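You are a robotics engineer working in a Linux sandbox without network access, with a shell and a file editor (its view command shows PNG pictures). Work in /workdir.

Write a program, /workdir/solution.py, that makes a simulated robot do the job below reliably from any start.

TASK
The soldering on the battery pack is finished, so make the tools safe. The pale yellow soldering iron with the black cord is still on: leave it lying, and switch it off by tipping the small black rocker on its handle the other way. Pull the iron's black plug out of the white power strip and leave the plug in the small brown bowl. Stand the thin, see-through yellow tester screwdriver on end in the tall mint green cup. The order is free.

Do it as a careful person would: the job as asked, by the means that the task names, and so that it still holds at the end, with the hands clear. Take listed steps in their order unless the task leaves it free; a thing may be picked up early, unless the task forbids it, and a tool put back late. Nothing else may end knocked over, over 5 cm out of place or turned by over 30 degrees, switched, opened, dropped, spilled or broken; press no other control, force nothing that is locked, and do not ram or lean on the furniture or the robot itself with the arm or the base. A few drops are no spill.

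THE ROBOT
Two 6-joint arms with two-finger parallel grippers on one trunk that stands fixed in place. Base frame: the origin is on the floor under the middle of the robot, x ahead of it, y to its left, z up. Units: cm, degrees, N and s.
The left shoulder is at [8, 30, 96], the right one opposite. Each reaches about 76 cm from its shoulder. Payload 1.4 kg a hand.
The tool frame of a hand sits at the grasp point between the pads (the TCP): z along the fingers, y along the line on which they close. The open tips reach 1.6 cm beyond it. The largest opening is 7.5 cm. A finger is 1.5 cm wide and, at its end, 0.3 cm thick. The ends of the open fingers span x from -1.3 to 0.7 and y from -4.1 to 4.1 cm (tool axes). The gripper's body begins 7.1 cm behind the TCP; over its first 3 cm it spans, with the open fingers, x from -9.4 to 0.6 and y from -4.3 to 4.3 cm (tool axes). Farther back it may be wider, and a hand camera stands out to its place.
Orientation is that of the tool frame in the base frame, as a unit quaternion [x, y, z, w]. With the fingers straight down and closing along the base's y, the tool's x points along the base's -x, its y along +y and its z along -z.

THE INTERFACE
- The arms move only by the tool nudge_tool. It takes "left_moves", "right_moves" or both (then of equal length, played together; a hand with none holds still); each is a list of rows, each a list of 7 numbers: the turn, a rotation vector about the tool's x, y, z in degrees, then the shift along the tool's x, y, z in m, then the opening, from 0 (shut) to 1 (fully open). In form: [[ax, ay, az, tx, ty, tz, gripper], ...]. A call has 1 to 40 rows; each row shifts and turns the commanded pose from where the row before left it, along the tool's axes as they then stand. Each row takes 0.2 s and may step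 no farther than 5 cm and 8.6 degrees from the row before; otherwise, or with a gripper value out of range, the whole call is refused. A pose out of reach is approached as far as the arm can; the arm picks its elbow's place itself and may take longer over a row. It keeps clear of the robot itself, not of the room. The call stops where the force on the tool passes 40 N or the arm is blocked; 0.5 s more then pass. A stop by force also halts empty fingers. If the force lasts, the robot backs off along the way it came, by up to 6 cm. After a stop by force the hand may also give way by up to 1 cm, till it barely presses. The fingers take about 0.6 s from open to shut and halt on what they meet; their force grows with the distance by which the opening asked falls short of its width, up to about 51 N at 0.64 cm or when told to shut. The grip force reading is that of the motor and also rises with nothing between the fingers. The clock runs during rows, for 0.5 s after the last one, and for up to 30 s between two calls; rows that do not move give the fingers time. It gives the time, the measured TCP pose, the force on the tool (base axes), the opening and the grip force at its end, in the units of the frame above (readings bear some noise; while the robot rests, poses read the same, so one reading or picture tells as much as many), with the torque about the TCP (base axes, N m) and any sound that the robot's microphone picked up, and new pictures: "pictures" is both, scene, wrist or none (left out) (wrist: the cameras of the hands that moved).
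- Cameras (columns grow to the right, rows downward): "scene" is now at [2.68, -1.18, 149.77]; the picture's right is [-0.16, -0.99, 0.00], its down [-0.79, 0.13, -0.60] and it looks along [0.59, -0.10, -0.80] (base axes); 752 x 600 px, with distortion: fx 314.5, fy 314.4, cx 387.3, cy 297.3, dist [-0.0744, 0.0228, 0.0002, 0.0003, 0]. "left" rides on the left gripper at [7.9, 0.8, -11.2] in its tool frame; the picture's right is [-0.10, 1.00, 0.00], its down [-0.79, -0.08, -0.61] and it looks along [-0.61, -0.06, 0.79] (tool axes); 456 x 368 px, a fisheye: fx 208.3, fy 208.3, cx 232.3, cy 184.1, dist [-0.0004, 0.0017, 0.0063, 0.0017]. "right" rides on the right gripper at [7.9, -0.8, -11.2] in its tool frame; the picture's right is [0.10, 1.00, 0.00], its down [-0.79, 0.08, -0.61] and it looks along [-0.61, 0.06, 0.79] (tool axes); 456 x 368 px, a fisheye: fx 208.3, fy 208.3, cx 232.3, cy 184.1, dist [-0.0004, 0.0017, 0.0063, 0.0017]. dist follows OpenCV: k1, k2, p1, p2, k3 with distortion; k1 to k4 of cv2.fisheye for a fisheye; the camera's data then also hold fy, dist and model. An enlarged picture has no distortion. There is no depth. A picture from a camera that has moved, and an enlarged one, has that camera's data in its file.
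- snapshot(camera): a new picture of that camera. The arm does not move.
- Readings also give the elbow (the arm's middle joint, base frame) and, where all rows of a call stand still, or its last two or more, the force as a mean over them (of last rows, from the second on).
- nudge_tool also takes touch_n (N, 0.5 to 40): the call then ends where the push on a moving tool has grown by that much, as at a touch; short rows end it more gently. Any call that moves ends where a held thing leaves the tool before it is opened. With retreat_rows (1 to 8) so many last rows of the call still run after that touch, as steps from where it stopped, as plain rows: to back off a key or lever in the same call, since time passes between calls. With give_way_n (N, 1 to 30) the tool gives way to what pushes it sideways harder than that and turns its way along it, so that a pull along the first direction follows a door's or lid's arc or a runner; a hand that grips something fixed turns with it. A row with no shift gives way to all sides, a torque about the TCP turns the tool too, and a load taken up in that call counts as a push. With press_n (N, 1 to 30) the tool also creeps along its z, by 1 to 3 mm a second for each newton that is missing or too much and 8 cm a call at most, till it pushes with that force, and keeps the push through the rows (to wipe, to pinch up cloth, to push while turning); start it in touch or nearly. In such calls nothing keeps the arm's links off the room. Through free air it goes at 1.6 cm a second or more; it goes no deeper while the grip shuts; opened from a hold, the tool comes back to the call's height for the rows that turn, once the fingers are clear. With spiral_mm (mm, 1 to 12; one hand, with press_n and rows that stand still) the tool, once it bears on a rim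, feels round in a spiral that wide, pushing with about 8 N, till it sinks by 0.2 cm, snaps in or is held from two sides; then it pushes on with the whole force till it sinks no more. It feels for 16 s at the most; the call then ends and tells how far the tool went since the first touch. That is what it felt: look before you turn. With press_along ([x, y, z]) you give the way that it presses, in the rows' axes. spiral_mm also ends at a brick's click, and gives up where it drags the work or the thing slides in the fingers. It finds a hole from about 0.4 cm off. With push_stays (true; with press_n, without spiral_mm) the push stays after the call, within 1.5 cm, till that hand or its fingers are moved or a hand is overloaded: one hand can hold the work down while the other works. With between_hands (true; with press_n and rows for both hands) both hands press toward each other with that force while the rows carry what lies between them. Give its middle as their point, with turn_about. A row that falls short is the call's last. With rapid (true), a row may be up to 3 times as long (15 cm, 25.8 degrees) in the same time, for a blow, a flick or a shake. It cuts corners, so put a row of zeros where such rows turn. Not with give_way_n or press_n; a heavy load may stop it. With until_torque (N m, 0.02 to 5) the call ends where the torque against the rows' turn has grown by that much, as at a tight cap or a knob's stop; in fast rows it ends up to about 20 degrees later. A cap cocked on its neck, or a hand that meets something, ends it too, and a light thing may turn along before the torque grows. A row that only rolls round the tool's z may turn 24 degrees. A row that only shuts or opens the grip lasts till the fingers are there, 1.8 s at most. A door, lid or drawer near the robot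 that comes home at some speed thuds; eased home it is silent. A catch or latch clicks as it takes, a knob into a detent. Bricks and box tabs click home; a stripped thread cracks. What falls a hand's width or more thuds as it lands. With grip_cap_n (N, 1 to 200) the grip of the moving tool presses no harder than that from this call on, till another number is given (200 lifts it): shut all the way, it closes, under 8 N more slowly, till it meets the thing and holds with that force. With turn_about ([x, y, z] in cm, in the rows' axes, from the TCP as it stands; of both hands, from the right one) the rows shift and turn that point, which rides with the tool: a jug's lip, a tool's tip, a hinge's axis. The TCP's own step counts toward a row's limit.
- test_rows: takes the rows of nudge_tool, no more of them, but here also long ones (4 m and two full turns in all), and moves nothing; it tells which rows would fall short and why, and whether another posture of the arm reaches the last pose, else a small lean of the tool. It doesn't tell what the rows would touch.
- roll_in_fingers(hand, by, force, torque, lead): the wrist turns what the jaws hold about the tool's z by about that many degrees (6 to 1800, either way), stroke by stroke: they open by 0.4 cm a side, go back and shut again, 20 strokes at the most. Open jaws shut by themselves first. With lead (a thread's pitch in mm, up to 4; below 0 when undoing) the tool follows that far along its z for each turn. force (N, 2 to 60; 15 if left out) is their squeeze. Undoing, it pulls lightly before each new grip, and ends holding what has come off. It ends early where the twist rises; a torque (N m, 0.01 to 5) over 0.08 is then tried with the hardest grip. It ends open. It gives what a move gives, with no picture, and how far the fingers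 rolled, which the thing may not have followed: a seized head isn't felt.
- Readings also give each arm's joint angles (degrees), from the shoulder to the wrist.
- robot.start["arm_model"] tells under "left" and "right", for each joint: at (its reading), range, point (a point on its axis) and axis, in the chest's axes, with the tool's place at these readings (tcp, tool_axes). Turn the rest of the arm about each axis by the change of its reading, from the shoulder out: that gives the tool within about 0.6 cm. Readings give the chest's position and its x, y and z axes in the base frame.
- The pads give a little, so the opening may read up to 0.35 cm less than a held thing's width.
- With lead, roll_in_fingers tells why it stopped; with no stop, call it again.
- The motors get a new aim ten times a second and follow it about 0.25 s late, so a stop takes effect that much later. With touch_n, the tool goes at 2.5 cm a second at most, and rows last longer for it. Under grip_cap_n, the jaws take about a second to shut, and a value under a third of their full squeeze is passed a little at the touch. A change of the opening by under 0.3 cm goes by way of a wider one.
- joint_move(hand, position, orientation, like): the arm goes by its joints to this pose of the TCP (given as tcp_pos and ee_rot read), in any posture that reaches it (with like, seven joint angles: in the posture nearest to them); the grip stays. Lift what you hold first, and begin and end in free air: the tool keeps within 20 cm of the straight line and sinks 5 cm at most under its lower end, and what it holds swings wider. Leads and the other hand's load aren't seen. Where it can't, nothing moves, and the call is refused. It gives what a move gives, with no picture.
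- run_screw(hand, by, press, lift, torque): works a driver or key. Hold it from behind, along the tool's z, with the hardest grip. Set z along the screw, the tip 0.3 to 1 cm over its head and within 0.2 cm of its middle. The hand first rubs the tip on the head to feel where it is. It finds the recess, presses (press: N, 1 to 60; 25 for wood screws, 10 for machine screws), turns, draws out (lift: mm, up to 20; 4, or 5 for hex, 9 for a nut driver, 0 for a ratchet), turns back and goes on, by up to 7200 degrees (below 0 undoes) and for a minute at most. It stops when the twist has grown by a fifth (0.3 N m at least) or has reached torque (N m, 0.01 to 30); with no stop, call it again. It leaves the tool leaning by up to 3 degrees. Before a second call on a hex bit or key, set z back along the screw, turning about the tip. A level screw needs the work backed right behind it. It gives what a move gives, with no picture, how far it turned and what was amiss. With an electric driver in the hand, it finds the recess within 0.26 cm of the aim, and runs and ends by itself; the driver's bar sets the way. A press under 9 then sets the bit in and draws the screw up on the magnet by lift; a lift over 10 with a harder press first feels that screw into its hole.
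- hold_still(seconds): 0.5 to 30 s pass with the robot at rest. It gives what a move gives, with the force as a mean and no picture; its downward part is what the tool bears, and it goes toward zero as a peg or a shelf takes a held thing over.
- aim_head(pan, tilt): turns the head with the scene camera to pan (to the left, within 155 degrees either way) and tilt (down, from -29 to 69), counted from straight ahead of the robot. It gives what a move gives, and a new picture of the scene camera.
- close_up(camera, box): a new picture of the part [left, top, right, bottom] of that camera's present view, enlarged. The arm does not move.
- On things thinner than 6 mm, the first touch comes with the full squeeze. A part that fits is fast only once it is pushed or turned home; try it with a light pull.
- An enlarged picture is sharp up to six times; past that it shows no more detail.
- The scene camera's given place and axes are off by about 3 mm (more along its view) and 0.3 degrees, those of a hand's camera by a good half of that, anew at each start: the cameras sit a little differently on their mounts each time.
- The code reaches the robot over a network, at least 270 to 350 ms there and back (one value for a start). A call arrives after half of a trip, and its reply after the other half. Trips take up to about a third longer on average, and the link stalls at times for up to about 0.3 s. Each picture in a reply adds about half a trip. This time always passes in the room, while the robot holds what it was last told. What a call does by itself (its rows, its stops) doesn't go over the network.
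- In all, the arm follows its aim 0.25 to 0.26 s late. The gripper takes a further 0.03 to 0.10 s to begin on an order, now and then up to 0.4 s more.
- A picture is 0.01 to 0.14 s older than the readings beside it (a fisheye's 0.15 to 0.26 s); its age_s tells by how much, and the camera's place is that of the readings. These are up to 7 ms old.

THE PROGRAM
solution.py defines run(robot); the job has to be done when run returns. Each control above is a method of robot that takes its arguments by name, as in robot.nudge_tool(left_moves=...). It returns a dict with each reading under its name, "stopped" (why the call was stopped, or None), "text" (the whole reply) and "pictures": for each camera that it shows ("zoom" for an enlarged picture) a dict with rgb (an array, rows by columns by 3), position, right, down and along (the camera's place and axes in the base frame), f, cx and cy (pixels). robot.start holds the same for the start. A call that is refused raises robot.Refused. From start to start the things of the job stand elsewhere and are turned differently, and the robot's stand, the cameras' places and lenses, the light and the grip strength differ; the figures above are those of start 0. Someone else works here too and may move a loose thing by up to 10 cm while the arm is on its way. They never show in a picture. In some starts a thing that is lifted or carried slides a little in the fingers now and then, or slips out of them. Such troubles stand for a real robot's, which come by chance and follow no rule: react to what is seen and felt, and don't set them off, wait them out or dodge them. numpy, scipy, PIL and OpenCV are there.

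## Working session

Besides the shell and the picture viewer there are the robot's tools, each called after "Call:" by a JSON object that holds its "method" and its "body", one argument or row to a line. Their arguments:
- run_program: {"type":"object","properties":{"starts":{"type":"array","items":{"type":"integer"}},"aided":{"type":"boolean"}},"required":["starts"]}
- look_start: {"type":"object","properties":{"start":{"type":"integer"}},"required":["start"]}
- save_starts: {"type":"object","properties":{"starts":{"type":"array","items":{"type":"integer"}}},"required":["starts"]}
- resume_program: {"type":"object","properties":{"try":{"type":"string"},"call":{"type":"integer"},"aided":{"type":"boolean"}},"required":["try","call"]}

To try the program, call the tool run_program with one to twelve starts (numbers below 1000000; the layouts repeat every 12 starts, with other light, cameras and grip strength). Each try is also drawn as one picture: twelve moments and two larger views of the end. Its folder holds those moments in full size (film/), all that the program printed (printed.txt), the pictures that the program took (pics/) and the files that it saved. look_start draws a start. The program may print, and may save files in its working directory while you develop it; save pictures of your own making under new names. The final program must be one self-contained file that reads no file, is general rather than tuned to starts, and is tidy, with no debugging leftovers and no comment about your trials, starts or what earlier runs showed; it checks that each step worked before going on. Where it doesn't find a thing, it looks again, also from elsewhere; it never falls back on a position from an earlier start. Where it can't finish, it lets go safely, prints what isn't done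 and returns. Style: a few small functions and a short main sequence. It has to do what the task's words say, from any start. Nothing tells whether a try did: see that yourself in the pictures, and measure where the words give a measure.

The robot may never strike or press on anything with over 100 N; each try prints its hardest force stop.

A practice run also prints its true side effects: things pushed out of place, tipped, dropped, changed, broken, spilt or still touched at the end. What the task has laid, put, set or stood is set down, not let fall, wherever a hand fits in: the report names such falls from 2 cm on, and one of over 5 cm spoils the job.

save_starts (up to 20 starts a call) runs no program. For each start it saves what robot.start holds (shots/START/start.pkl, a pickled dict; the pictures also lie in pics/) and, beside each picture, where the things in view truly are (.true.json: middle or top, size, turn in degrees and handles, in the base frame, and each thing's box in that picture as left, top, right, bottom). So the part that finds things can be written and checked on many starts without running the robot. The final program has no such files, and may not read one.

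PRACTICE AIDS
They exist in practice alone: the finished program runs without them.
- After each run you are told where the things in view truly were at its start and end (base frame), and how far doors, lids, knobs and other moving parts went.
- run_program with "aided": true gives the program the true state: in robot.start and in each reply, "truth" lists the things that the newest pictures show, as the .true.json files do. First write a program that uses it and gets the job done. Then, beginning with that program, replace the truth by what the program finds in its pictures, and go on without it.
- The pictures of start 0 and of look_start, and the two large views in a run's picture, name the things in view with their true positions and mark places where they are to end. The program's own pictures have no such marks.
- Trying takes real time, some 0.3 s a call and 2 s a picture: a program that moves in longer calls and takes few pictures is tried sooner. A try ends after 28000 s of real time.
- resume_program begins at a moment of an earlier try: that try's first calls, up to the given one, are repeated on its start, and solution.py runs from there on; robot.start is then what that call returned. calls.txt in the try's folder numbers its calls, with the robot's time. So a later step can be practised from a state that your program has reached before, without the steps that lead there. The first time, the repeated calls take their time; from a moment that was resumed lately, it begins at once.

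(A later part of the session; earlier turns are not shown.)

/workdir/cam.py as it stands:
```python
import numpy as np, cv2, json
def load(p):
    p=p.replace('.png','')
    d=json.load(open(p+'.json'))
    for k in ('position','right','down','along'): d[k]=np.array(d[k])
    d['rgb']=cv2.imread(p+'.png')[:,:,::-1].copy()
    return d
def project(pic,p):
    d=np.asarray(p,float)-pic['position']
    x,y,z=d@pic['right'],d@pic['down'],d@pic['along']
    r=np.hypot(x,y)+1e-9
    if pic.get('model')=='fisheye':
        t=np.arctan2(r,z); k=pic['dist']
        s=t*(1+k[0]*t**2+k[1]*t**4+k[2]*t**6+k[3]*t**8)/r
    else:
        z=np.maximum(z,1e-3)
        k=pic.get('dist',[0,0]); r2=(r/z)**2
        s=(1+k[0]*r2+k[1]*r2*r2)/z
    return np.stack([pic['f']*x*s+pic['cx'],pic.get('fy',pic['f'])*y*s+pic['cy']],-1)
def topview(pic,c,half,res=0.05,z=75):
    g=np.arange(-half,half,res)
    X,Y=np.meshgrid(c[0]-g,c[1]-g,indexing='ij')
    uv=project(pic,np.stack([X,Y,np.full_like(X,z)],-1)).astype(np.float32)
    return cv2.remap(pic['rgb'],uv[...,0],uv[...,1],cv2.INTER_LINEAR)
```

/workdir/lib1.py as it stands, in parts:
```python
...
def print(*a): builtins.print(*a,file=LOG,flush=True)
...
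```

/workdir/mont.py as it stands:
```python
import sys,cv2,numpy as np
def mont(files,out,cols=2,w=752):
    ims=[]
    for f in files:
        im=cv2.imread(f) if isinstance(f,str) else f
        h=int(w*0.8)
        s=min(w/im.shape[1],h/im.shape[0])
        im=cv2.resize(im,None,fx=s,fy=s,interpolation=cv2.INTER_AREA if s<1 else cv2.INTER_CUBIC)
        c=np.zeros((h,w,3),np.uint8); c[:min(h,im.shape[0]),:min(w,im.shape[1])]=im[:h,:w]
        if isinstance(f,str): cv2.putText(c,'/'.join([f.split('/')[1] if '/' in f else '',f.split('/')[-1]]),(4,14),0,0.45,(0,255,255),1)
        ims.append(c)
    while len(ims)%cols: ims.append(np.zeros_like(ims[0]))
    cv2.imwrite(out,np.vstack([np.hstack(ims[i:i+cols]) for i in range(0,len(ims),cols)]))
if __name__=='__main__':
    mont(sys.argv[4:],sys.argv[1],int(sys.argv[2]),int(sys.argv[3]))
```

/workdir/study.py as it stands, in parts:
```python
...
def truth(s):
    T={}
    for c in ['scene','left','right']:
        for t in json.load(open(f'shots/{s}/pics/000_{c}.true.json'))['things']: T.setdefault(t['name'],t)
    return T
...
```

```bash
cd /workdir; D=$(ls -d runs/* | tail -1); cut -c1-200 $D/log.txt | sed 's/np.int64//;s/np.float64//'; ls $D/pics | grep png | tr '\n' ' '
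```

```text
jump 2.0 cmd [ 15. -62. 103.] err [0.02 0.21 0.  ] [0.08 0.36 0.08] F [-1.4  5.4 -4.5] w 7.49 0.0 None []
jump 6.6 cmd [35.24 -6.88 87.2 ] err [0.34 0.22 0.56] [ 1.08 -0.86 -0.02] F [ 0.8 -0.7  2.1] w 7.49 0.0 None []
move 8.5 cmd [35.24 -6.88 87.2 ] err [0.24 0.22 0.53] [ 1.   -0.72  0.09] F [-0.2  0.5  1.3] w 0.0 37.5 None []
calib [ 0.65 -0.33 -0.15] [-2.5  -0.63  0.29] ((320), 369, (0.04357558410090394))
move 10.9 cmd [34.59 -6.55 82.35] err [ 0.01 -0.18 -0.03] [-1.14  0.1  -0.05] F [3.1 1.5 2.4] w 0.0 37.1 None []
move 11.9 cmd [34.59 -6.55 80.85] err [-0.1   0.08  0.06] [ 0.19  0.23 -0.08] F [0.2 0.8 1.5] w 0.0 37.0 None []
calib [ 0.53 -0.32 -0.2 ] [-2.72 -1.13  0.4 ] ((204), 258, (0.03272438813402117))
move 13.9 cmd [34.71 -6.56 80.2 ] err [-0.08  0.03 -0.03] [-0.02 -0.26 -0.1 ] F [-0.8  0.3  1.6] w 0.0 37.7 None []
move 15.8 cmd [34.71 -6.56 79.95] err [-0.08  0.02 -0.03] [-0.02 -0.26 -0.1 ] F [-0.2  0.2  2.3] w 0.0 37.3 None []
   z [-0.08  0.02  0.52] 0
move 17.2 cmd [34.71 -6.56 79.7 ] err [ 0.04 -0.03 -0.01] [ 0.06 -0.4  -0.1 ] F [-1.1  0.3  2.3] w 0.0 37.1 None []
   z [ 0.04 -0.03  0.29] 0
{'name': 'iron switch', 'centre': [35.5, -6.4, 77.3], 'handles': [[35.5, -6.3, 77.6]], 'moves': 'turns', 'axis': [-0.88, 0.47, 0.0], 'pivot': [35.4, -6.4, 77.1], 'now': 12.0, 'shut_open': [-12.0, 12.0
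move 19.1 cmd [34.71 -6.56 79.45] err [-0.02 -0.03  0.1 ] [ 0.06 -0.4  -0.1 ] F [-0.8  1.1  2.7] w 0.0 37.0 None []
   z [-0.02 -0.03  0.15] 0
move 20.5 cmd [34.71 -6.56 79.2 ] err [-0.04 -0.04  0.31] [ 0.06 -0.4  -0.1 ] F [-0.1  0.1  3. ] w 0.0 37.6 None []
   z [-0.04 -0.04  0.11] 0
{'name': 'iron switch', 'centre': [35.4, -6.4, 77.3], 'handles': [[35.5, -6.4, 77.6]], 'moves': 'turns', 'axis': [-0.88, 0.47, 0.0], 'pivot': [35.4, -6.4, 77.1], 'now': 10.0, 'shut_open': [-12.0, 12.0
move 22.4 cmd [34.71 -6.56 78.95] err [-0.16 -0.09  0.33] [-0.11 -0.12 -0.1 ] F [-0.8  0.8  4. ] w 0.0 37.4 None ['heard: click']
   z [-0.16 -0.09 -0.12] 0
move 23.8 cmd [34.71 -6.56 78.7 ] err [-0.16 -0.1   0.55] [-0.11 -0.12 -0.1 ] F [-2.3 -1.8  5.5] w 0.0 37.1 None []
   z [-0.16 -0.1  -0.15] 0
{'name': 'iron switch', 'centre': [35.4, -6.5, 77.3], 'handles': [[35.4, -6.5, 77.6]], 'moves': 'turns', 'axis': [-0.88, 0.47, 0.0], 'pivot': [35.4, -6.4, 77.1], 'now': -12.0, 'shut_open': [-12.0, 12.
move 25.7 cmd [34.71 -6.56 78.45] err [-0.15 -0.1   0.78] [ 0.   -0.15 -0.1 ] F [-1.3 -0.6  6.9] w 0.0 37.2 None []
   z [-0.15 -0.1  -0.17] 0
move 27.1 cmd [34.71 -6.56 78.2 ] err [-0.15 -0.09  0.99] [ 0.03 -0.04 -0.09] F [-1.1 -1.   8.2] w 0.0 37.4 None []
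   z [-0.15 -0.09 -0.21] 0
{'name': 'iron switch', 'centre': [35.4, -6.5, 77.3], 'handles': [[35.4, -6.5, 77.6]], 'moves': 'turns', 'axis': [-0.88, 0.47, -0.01], 'pivot': [35.4, -6.4, 77.1], 'now': -12.0, 'shut_open': [-12.0, 1
move 28.9 cmd [34.71 -6.56 77.95] err [-0.17 -0.07  1.23] [ 0.03 -0.04 -0.09] F [-1.6 -1.4  9. ] w 0.0 37.7 None []
   z [-0.17 -0.07 -0.22] 0
move 30.3 cmd [34.71 -6.56 77.7 ] err [-0.16 -0.07  1.47] [ 0.15 -0.07  0.01] F [ 0.2 -1.  10. ] w 0.0 37.3 None []
   z [-0.16 -0.07 -0.23] 0
{'name': 'iron switch', 'centre': [35.4, -6.4, 77.3], 'handles': [[35.3, -6.5, 77.6]], 'moves': 'turns', 'axis': [-0.88, 0.47, -0.01], 'pivot': [35.4, -6.4, 77.1], 'now': -12.0, 'shut_open': [-12.0, 1
move 32.6 cmd [34.71 -6.56 89.4 ] err [-0.29 -0.12 -2.63] [-0.6   1.18  0.05] F [-1.7 -1.5 -1.4] w 0.0 37.7 None []
jump 34.4 cmd [ 45. -30.  98.] err [0.26 0.13 0.03] [ 0.28 -0.16 -0.16] F [ 6.5 -0.6  2.3] w 0.0 37.3 None []
jump 35.9 cmd [ 68.5 -40.5  88.6] err [-0.15  0.27  0.28] [-0.19  0.05  0.46] F [-13.3   2.1  -0.1] w 0.0 37.2 None []
move 38.2 cmd [ 68.5 -40.5  88.6] err [-0.02  0.26  0.48] [-0.18 -0.32  0.61] F [1.4 0.1 0.1] w 5.26 0.1 None []
calib [ 0.08  0.56 -0.25] [-0.98  1.29 -0.99] ((254), 303, (0.05098168561334354))
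move 40.8 cmd [ 69.12 -40.98  85.11] err [ 0.03 -0.15  0.46] [-0.34 -0.32 -0.58] F [6.7 0.  1.3] w 5.26 0.0 None []
move 41.8 cmd [ 69.12 -40.98  84.11] err [ 0.06  0.01 -0.08] [ 0.12  0.03 -0.11] F [-0.2  0.8  2.4] w 5.26 0.1 None []
calib [ 0.14  0.58 -0.21] [-0.95  1.38 -0.93] ((136), 151, (0.05099820255625345))
move 44.0 cmd [ 69.07 -41.    81.57] err [ 0.   -0.01  0.03] [ 0.18  0.38 -0.05] F [-2.1  1.5  2. ] w 5.26 0.0 None []
move 45.0 cmd [ 69.07 -41.    80.07] err [0.11 0.02 0.13] [ 0.06 -0.59 -0.05] F [2.7 0.  3.1] w 5.26 0.0 None []
move 47.4 cmd [ 69.07 -41.    80.07] err [ 0.12 -0.01  0.1 ] [ 0.01 -0.63  0.04] F [-3.6  0.6  2.6] w 2.5 50.6 None []
move 49.3 cmd [ 69.07 -41.    80.87] err [ 0.13 -0.02 -0.63] [ 0.01 -0.63  0.04] F [-1.6  1.1  0. ] w 2.5 50.9 None []
   z [ 0.13 -0.02  0.17] {'name': 'iron plug', 'centre': [69.5, -40.5, 79.6], 'size': [2.3, 1.6, 5.7], 'yaw': -90.0, 'tilt': 0, 'foot_top_z': [76.7, 82.4]}
move 50.9 cmd [ 69.07 -41.    81.67] err [ 0.14  0.06 -1.35] [ 0.11 -0.6   0.1 ] F [-1.2  0.5 -4.2] w 2.5 50.9 None []
   z [0.14 0.06 0.25] {'name': 'iron plug', 'centre': [69.5, -40.5, 79.6], 'size': [2.3, 1.6, 5.7], 'yaw': -90.0, 'tilt': 0, 'foot_top_z': [76.7, 82.4]}
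move 52.4 cmd [ 69.07 -41.    82.47] err [ 0.13  0.01 -2.06] [ 0.18 -0.5  -0.01] F [ 7.9 -0.9 -6.2] w 2.5 50.4 None []
   z [0.13 0.01 0.34] {'name': 'iron plug', 'centre': [69.5, -40.5, 79.6], 'size': [2.3, 1.6, 5.7], 'yaw': -90.0, 'tilt': 0, 'foot_top_z': [76.7, 82.4]}
move 54.0 cmd [ 69.07 -41.    83.27] err [ 0.    0.01 -2.84] [0.29 0.   0.15] F [-0.4  1.3 -7.3] w 2.47 49.1 None []
   z [0.   0.01 0.36] {'name': 'iron plug', 'centre': [69.4, -40.5, 79.6], 'size': [2.3, 1.6, 5.7], 'yaw': -92.0, 'tilt': 2, 'foot_top_z': [76.7, 82.5]}
move 56.2 cmd [ 69.07 -41.    84.07] err [-0.16  0.19 -3.58] [0.42 1.01 0.42] F [ 8.3 -1.7 -8.1] w 2.23 49.5 None []
   z [-0.16  0.19  0.42] {'name': 'iron plug', 'centre': [69.4, -40.4, 79.6], 'size': [2.3, 1.6, 5.7], 'yaw': -103.0, 'tilt': 3, 'foot_top_z': [76.8, 82.5]}
move 57.8 cmd [ 69.07 -41.    84.87] err [-0.15  0.2  -4.31] [0.42 1.01 0.42] F [ 12.5  -1.7 -10.4] w 2.23 49.2 None []
   z [-0.15  0.2   0.49] {'name': 'iron plug', 'centre': [69.4, -40.4, 79.7], 'size': [2.3, 1.6, 5.7], 'yaw': -103.0, 'tilt': 3, 'foot_top_z': [76.8, 82.5]}
move 59.3 cmd [ 69.07 -41.    85.67] err [-0.15  0.16 -5.  ] [0.44 1.17 0.43] F [  8.5  -2.3 -10.5] w 2.23 49.3 None []
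   z [-0.15  0.16  0.6 ] {'name': 'iron plug', 'centre': [69.4, -40.4, 79.7], 'size': [2.3, 1.6, 5.7], 'yaw': -103.0, 'tilt': 3, 'foot_top_z': [76.8, 82.6]}
move 60.9 cmd [ 69.07 -41.    86.47] err [-0.21  0.14 -4.14] [0.49 1.16 0.58] F [-0.1  0.1 -5.7] w 2.23 49.0 None ['heard: pop']
   z [-0.21  0.14  2.26] {'name': 'iron plug', 'centre': [69.3, -40.4, 81.4], 'size': [2.3, 1.6, 5.7], 'yaw': -103.0, 'tilt': 3, 'foot_top_z': [78.5, 84.3]}
move 62.5 cmd [ 69.07 -41.    87.27] err [-0.5   0.21 -2.42] [0.6  1.61 0.47] F [ 0.6 -0.1 -3. ] w 2.23 48.9 None []
   z [-0.5   0.21  4.78] {'name': 'iron plug', 'centre': [69.0, -40.4, 84.1], 'size': [2.3, 1.6, 5.7], 'yaw': -103.0, 'tilt': 3, 'foot_top_z': [81.2, 87.0]}
move 64.0 cmd [ 69.07 -41.    88.07] err [-0.5   0.2  -2.42] [0.5  1.67 0.43] F [ 1.7 -0.2 -3. ] w 2.23 49.5 None []
   z [-0.5   0.2   5.58] {'name': 'iron plug', 'centre': [69.0, -40.4, 84.9], 'size': [2.3, 1.6, 5.7], 'yaw': -103.0, 'tilt': 2, 'foot_top_z': [82.0, 87.8]}
000_left.png 000_right.png 000_scene.png 002_scene.png 003_zoom.png 004_zoom.png 008_zoom.png 011_zoom.png 014_zoom.png 017_zoom.png 021_zoom.png 024_zoom.png 028_zoom.png 032_zoom.png 034_zoom.png 039_zoom.png 040_zoom.png 044_zoom.png 047_zoom.png 050_zoom.png 051_right.png 052_right.png 053_right.png 054_right.png 056_right.png 057_right.png 058_right.png 060_right.png 061_right.png 062_right.png 063_zoom.png 065_zoom.png 
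```

```bash
cd /workdir; P=runs/006_start0/pics; python3 mont.py pics/a.png 4 480 $P/011_zoom.png $P/014_zoom.png $P/032_zoom.png $P/034_zoom.png $P/039_zoom.png $P/040_zoom.png $P/044_zoom.png $P/047_zoom.png $P/050_zoom.png $P/062_right.png $P/063_zoom.png $P/065_zoom.png
```

```text
(no output)
```

View /workdir/pics/a.png

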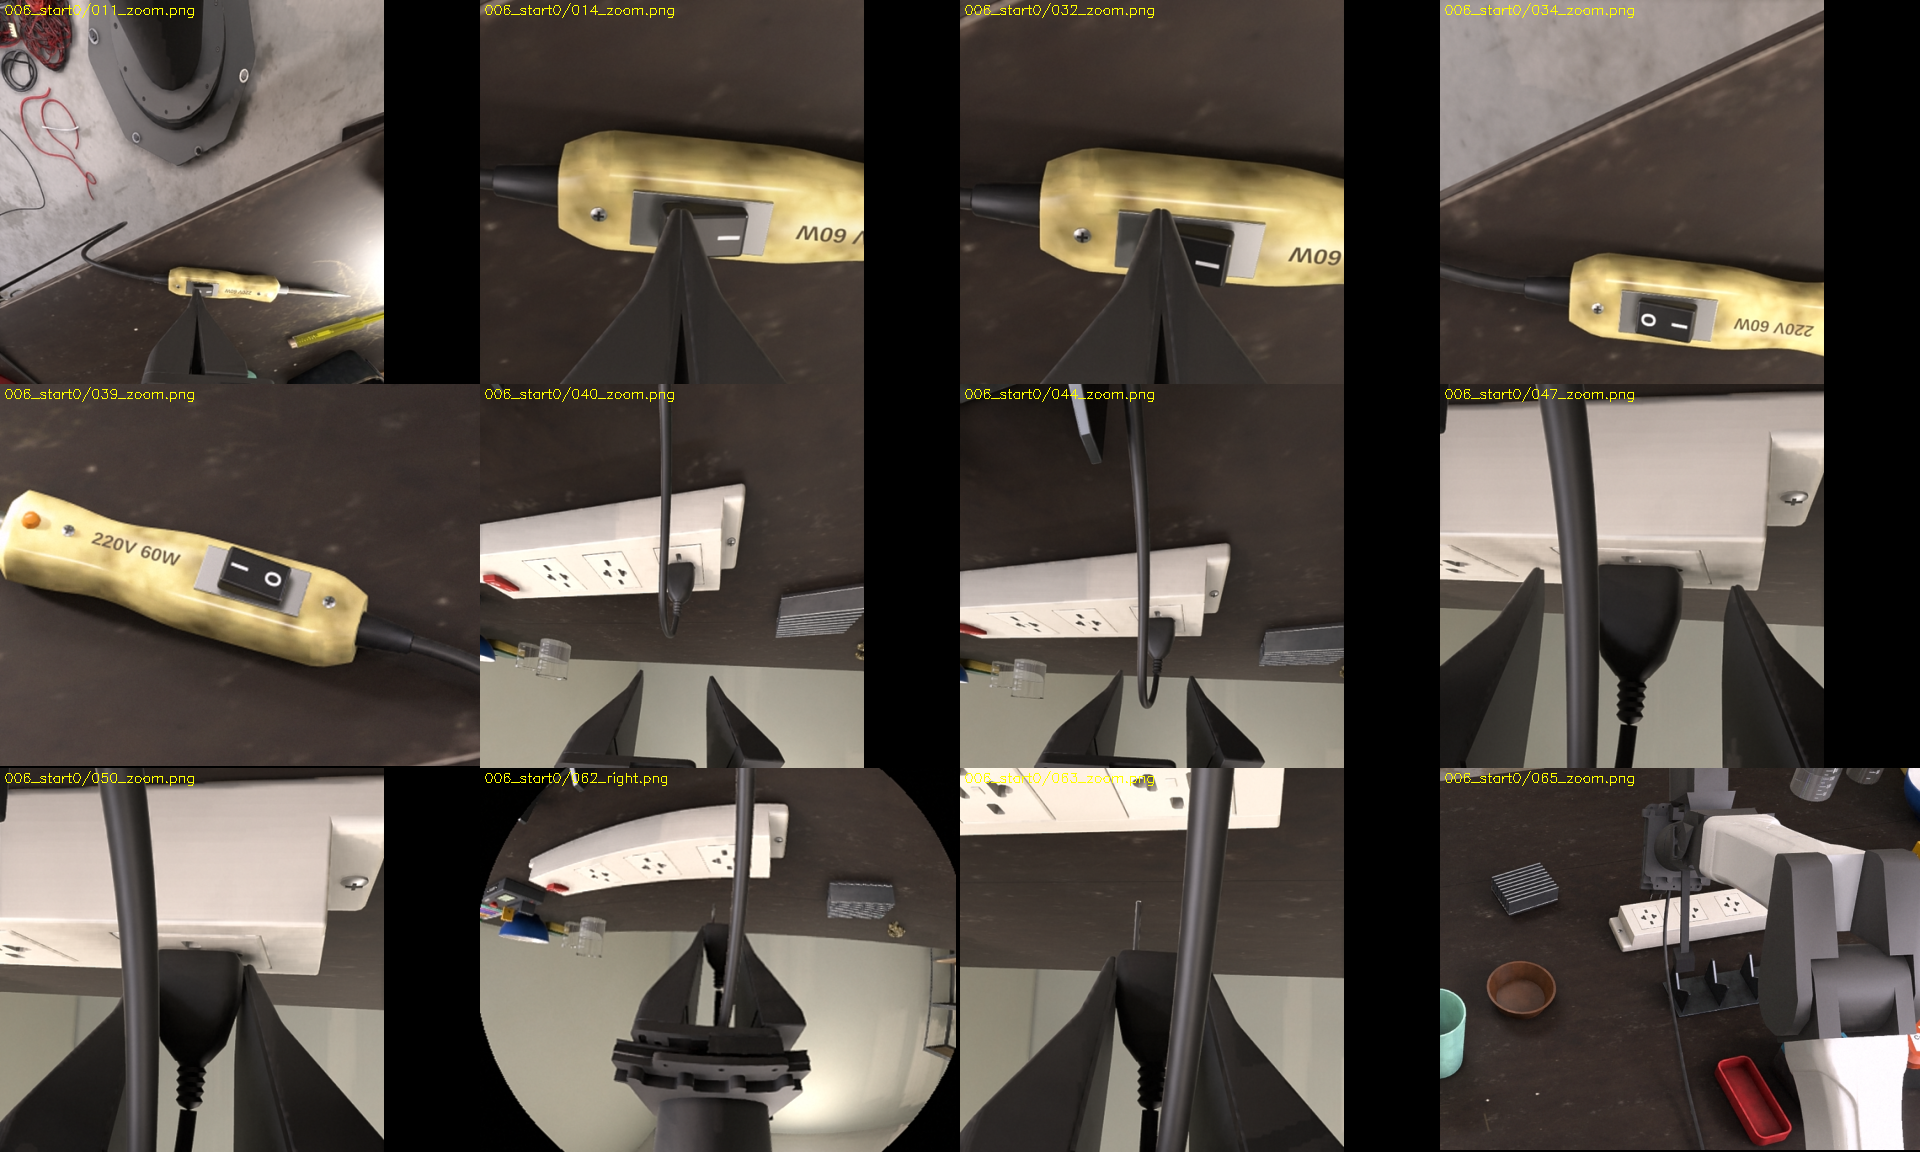

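Call:
{"method": "save_starts", "body": {
  "starts": [12,13,14,15,16,17,18,19,20,21,22,23,24,25,26,27,28,29,30,31]
}}

```text
shots/12: start.pkl, pics/000_scene.true.json, pics/000_right.true.json, pics/000_left.true.json
shots/13: start.pkl, pics/000_scene.true.json, pics/000_right.true.json, pics/000_left.true.json
shots/14: start.pkl, pics/000_scene.true.json, pics/000_right.true.json, pics/000_left.true.json
shots/15: start.pkl, pics/000_scene.true.json, pics/000_right.true.json, pics/000_left.true.json
shots/16: start.pkl, pics/000_scene.true.json, pics/000_right.true.json, pics/000_left.true.json
shots/17: start.pkl, pics/000_scene.true.json, pics/000_right.true.json, pics/000_left.true.json
shots/18: start.pkl, pics/000_scene.true.json, pics/000_right.true.json, pics/000_left.true.json
shots/19: start.pkl, pics/000_scene.true.json, pics/000_right.true.json, pics/000_left.true.json
shots/20: start.pkl, pics/000_scene.true.json, pics/000_right.true.json, pics/000_left.true.json
shots/21: start.pkl, pics/000_scene.true.json, pics/000_right.true.json, pics/000_left.true.json
shots/22: start.pkl, pics/000_scene.true.json, pics/000_right.true.json, pics/000_left.true.json
shots/23: start.pkl, pics/000_scene.true.json, pics/000_right.true.json, pics/000_left.true.json
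shots/24: start.pkl, pics/000_scene.true.json, pics/000_right.true.json, pics/000_left.true.json
shots/25: start.pkl, pics/000_scene.true.json, pics/000_right.true.json, pics/000_left.true.json
shots/26: start.pkl, pics/000_scene.true.json, pics/000_right.true.json, pics/000_left.true.json
shots/27: start.pkl, pics/000_scene.true.json, pics/000_right.true.json, pics/000_left.true.json
shots/28: start.pkl, pics/000_scene.true.json, pics/000_right.true.json, pics/000_left.true.json
shots/29: start.pkl, pics/000_scene.true.json, pics/000_right.true.json, pics/000_left.true.json
shots/30: start.pkl, pics/000_scene.true.json, pics/000_right.true.json, pics/000_left.true.json
shots/31: start.pkl, pics/000_scene.true.json, pics/000_right.true.json, pics/000_left.true.json
```

Call:
{"method": "save_starts", "body": {
  "starts": [32,33,34,35,36,37,38,39,40,41,42,43,44,45,46,47,48,49,50,51]
}}

```text
shots/32: start.pkl, pics/000_scene.true.json, pics/000_right.true.json, pics/000_left.true.json
shots/33: start.pkl, pics/000_scene.true.json, pics/000_right.true.json, pics/000_left.true.json
shots/34: start.pkl, pics/000_scene.true.json, pics/000_right.true.json, pics/000_left.true.json
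shots/35: start.pkl, pics/000_scene.true.json, pics/000_right.true.json, pics/000_left.true.json
shots/36: start.pkl, pics/000_scene.true.json, pics/000_right.true.json, pics/000_left.true.json
shots/37: start.pkl, pics/000_scene.true.json, pics/000_right.true.json, pics/000_left.true.json
shots/38: start.pkl, pics/000_scene.true.json, pics/000_right.true.json, pics/000_left.true.json
shots/39: start.pkl, pics/000_scene.true.json, pics/000_right.true.json, pics/000_left.true.json
shots/40: start.pkl, pics/000_scene.true.json, pics/000_right.true.json, pics/000_left.true.json
shots/41: start.pkl, pics/000_scene.true.json, pics/000_right.true.json, pics/000_left.true.json
shots/42: start.pkl, pics/000_scene.true.json, pics/000_right.true.json, pics/000_left.true.json
shots/43: start.pkl, pics/000_scene.true.json, pics/000_right.true.json, pics/000_left.true.json
shots/44: start.pkl, pics/000_scene.true.json, pics/000_right.true.json, pics/000_left.true.json
shots/45: start.pkl, pics/000_scene.true.json, pics/000_right.true.json, pics/000_left.true.json
shots/46: start.pkl, pics/000_scene.true.json, pics/000_right.true.json, pics/000_left.true.json
shots/47: start.pkl, pics/000_scene.true.json, pics/000_right.true.json, pics/000_left.true.json
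shots/48: start.pkl, pics/000_scene.true.json, pics/000_right.true.json, pics/000_left.true.json
shots/49: start.pkl, pics/000_scene.true.json, pics/000_right.true.json, pics/000_left.true.json
shots/50: start.pkl, pics/000_scene.true.json, pics/000_right.true.json, pics/000_left.true.json
shots/51: start.pkl, pics/000_scene.true.json, pics/000_right.true.json, pics/000_left.true.json
```

```bash
cd /workdir; cat > t.py <<'E'
from cam import *
from study import truth
np.set_printoptions(precision=2,suppress=True,linewidth=200)
rows={}
tiles=[]
for s in range(52):
    T=truth(s); sw=np.array(T['iron switch']['centre']); te=T['neon mains tester']; y=np.radians(te['yaw']); 
    pts={'cup':np.array(T['mint pen cup']['centre'])+[-3,0,0],'bowl':np.array(T['brown scrap bowl']['centre'])+[2,2,0],'tester':np.array(te['centre'])+1.5*np.array([np.cos(y),np.sin(y),0]),'iron':sw+[1.1,2.6,-.5],'bench':sw+[6,-12,-2.3],'glare':sw+[8,14,-2.3]}
    if s<12: pass
    else:
        T0=truth(s%12); 
        if any(np.abs(np.array(T[n]['centre'])-T0[n]['centre']).max()>.15 for n in('iron switch','neon mains tester','mint pen cup','brown scrap bowl')): print('differs',s)
    for c in('scene','right'):
        p=load(f'shots/{s}/pics/000_{c}')
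        for n,q in pts.items():
            u,v=project(p,q)
            col=cv2.getRectSubPix(p['rgb'].astype(np.float32),(1,1) if n!='bench' else (9,9),(u,v)).mean((0,1),keepdims=True)/255
            rows.setdefault((c,n),[]).append(cv2.cvtColor(col,cv2.COLOR_RGB2HSV)[0,0])
        if c=='scene': tiles.append(topview(p,sw[:2]+[14,-4],24,0.25))
for k,v in rows.items():
    v=np.array(v); v[:,0]=(v[:,0]+90)%360-90
    print(k,*[np.percentile(v[:,i],[2,15,50,85,98]) for i in range(3)])
tiles+= [tiles[0]*0]*2
cv2.imwrite('pics/a.png',np.vstack([np.hstack(tiles[i:i+9]) for i in range(0,54,9)])[:,:,::-1])
E
python3 t.py
```

```text
('scene', 'cup') [156.36 160.45 167.57 175.29 177.35] [0.24 0.26 0.28 0.32 0.36] [0.59 0.62 0.71 0.82 0.87]
('scene', 'bowl') [ 17.2   18.63  21.74  30.55 198.49] [0.04 0.15 0.48 0.54 0.58] [0.14 0.21 0.26 0.32 0.34]
('scene', 'tester') [48.43 54.42 55.87 59.33 65.61] [0.31 0.57 0.69 0.82 0.91] [0.24 0.4  0.49 0.6  0.75]
('scene', 'iron') [43.51 46.3  50.2  54.6  61.11] [0.24 0.28 0.34 0.38 0.43] [0.63 0.7  0.91 0.98 1.  ]
('scene', 'bench') [ 10.    17.14  22.67  29.79 187.44] [0.04 0.14 0.2  0.25 0.27] [0.14 0.16 0.18 0.22 0.23]
('scene', 'glare') [32.75 36.18 40.87 47.49 71.26] [0.07 0.16 0.21 0.27 0.3 ] [0.36 0.46 0.52 0.6  0.69]
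('right', 'cup') [-30.44 158.72 170.61 232.69 254.95] [0.05 0.06 0.23 0.29 0.31] [0.16 0.24 0.53 0.77 0.92]
('right', 'bowl') [ 10.88  16.1   20.56  25.73 245.25] [0.05 0.17 0.31 0.51 0.62] [0.15 0.21 0.28 0.35 0.43]
('right', 'tester') [-51.17  34.3   51.39  70.3  131.57] [0.   0.02 0.11 0.37 0.68] [0.23 0.36 0.7  0.88 1.  ]
('right', 'iron') [28.39 39.74 47.13 56.93 99.84] [0.03 0.09 0.3  0.37 0.43] [0.27 0.4  0.7  0.92 1.  ]
('right', 'bench') [12.99 19.12 22.13 28.88 34.48] [0.1  0.13 0.18 0.22 0.27] [0.14 0.16 0.19 0.24 0.26]
('right', 'glare') [  0.08  28.38  44.14  70.42 133.53] [0.   0.01 0.06 0.13 0.39] [0.27 0.6  0.85 1.   1.  ]
```

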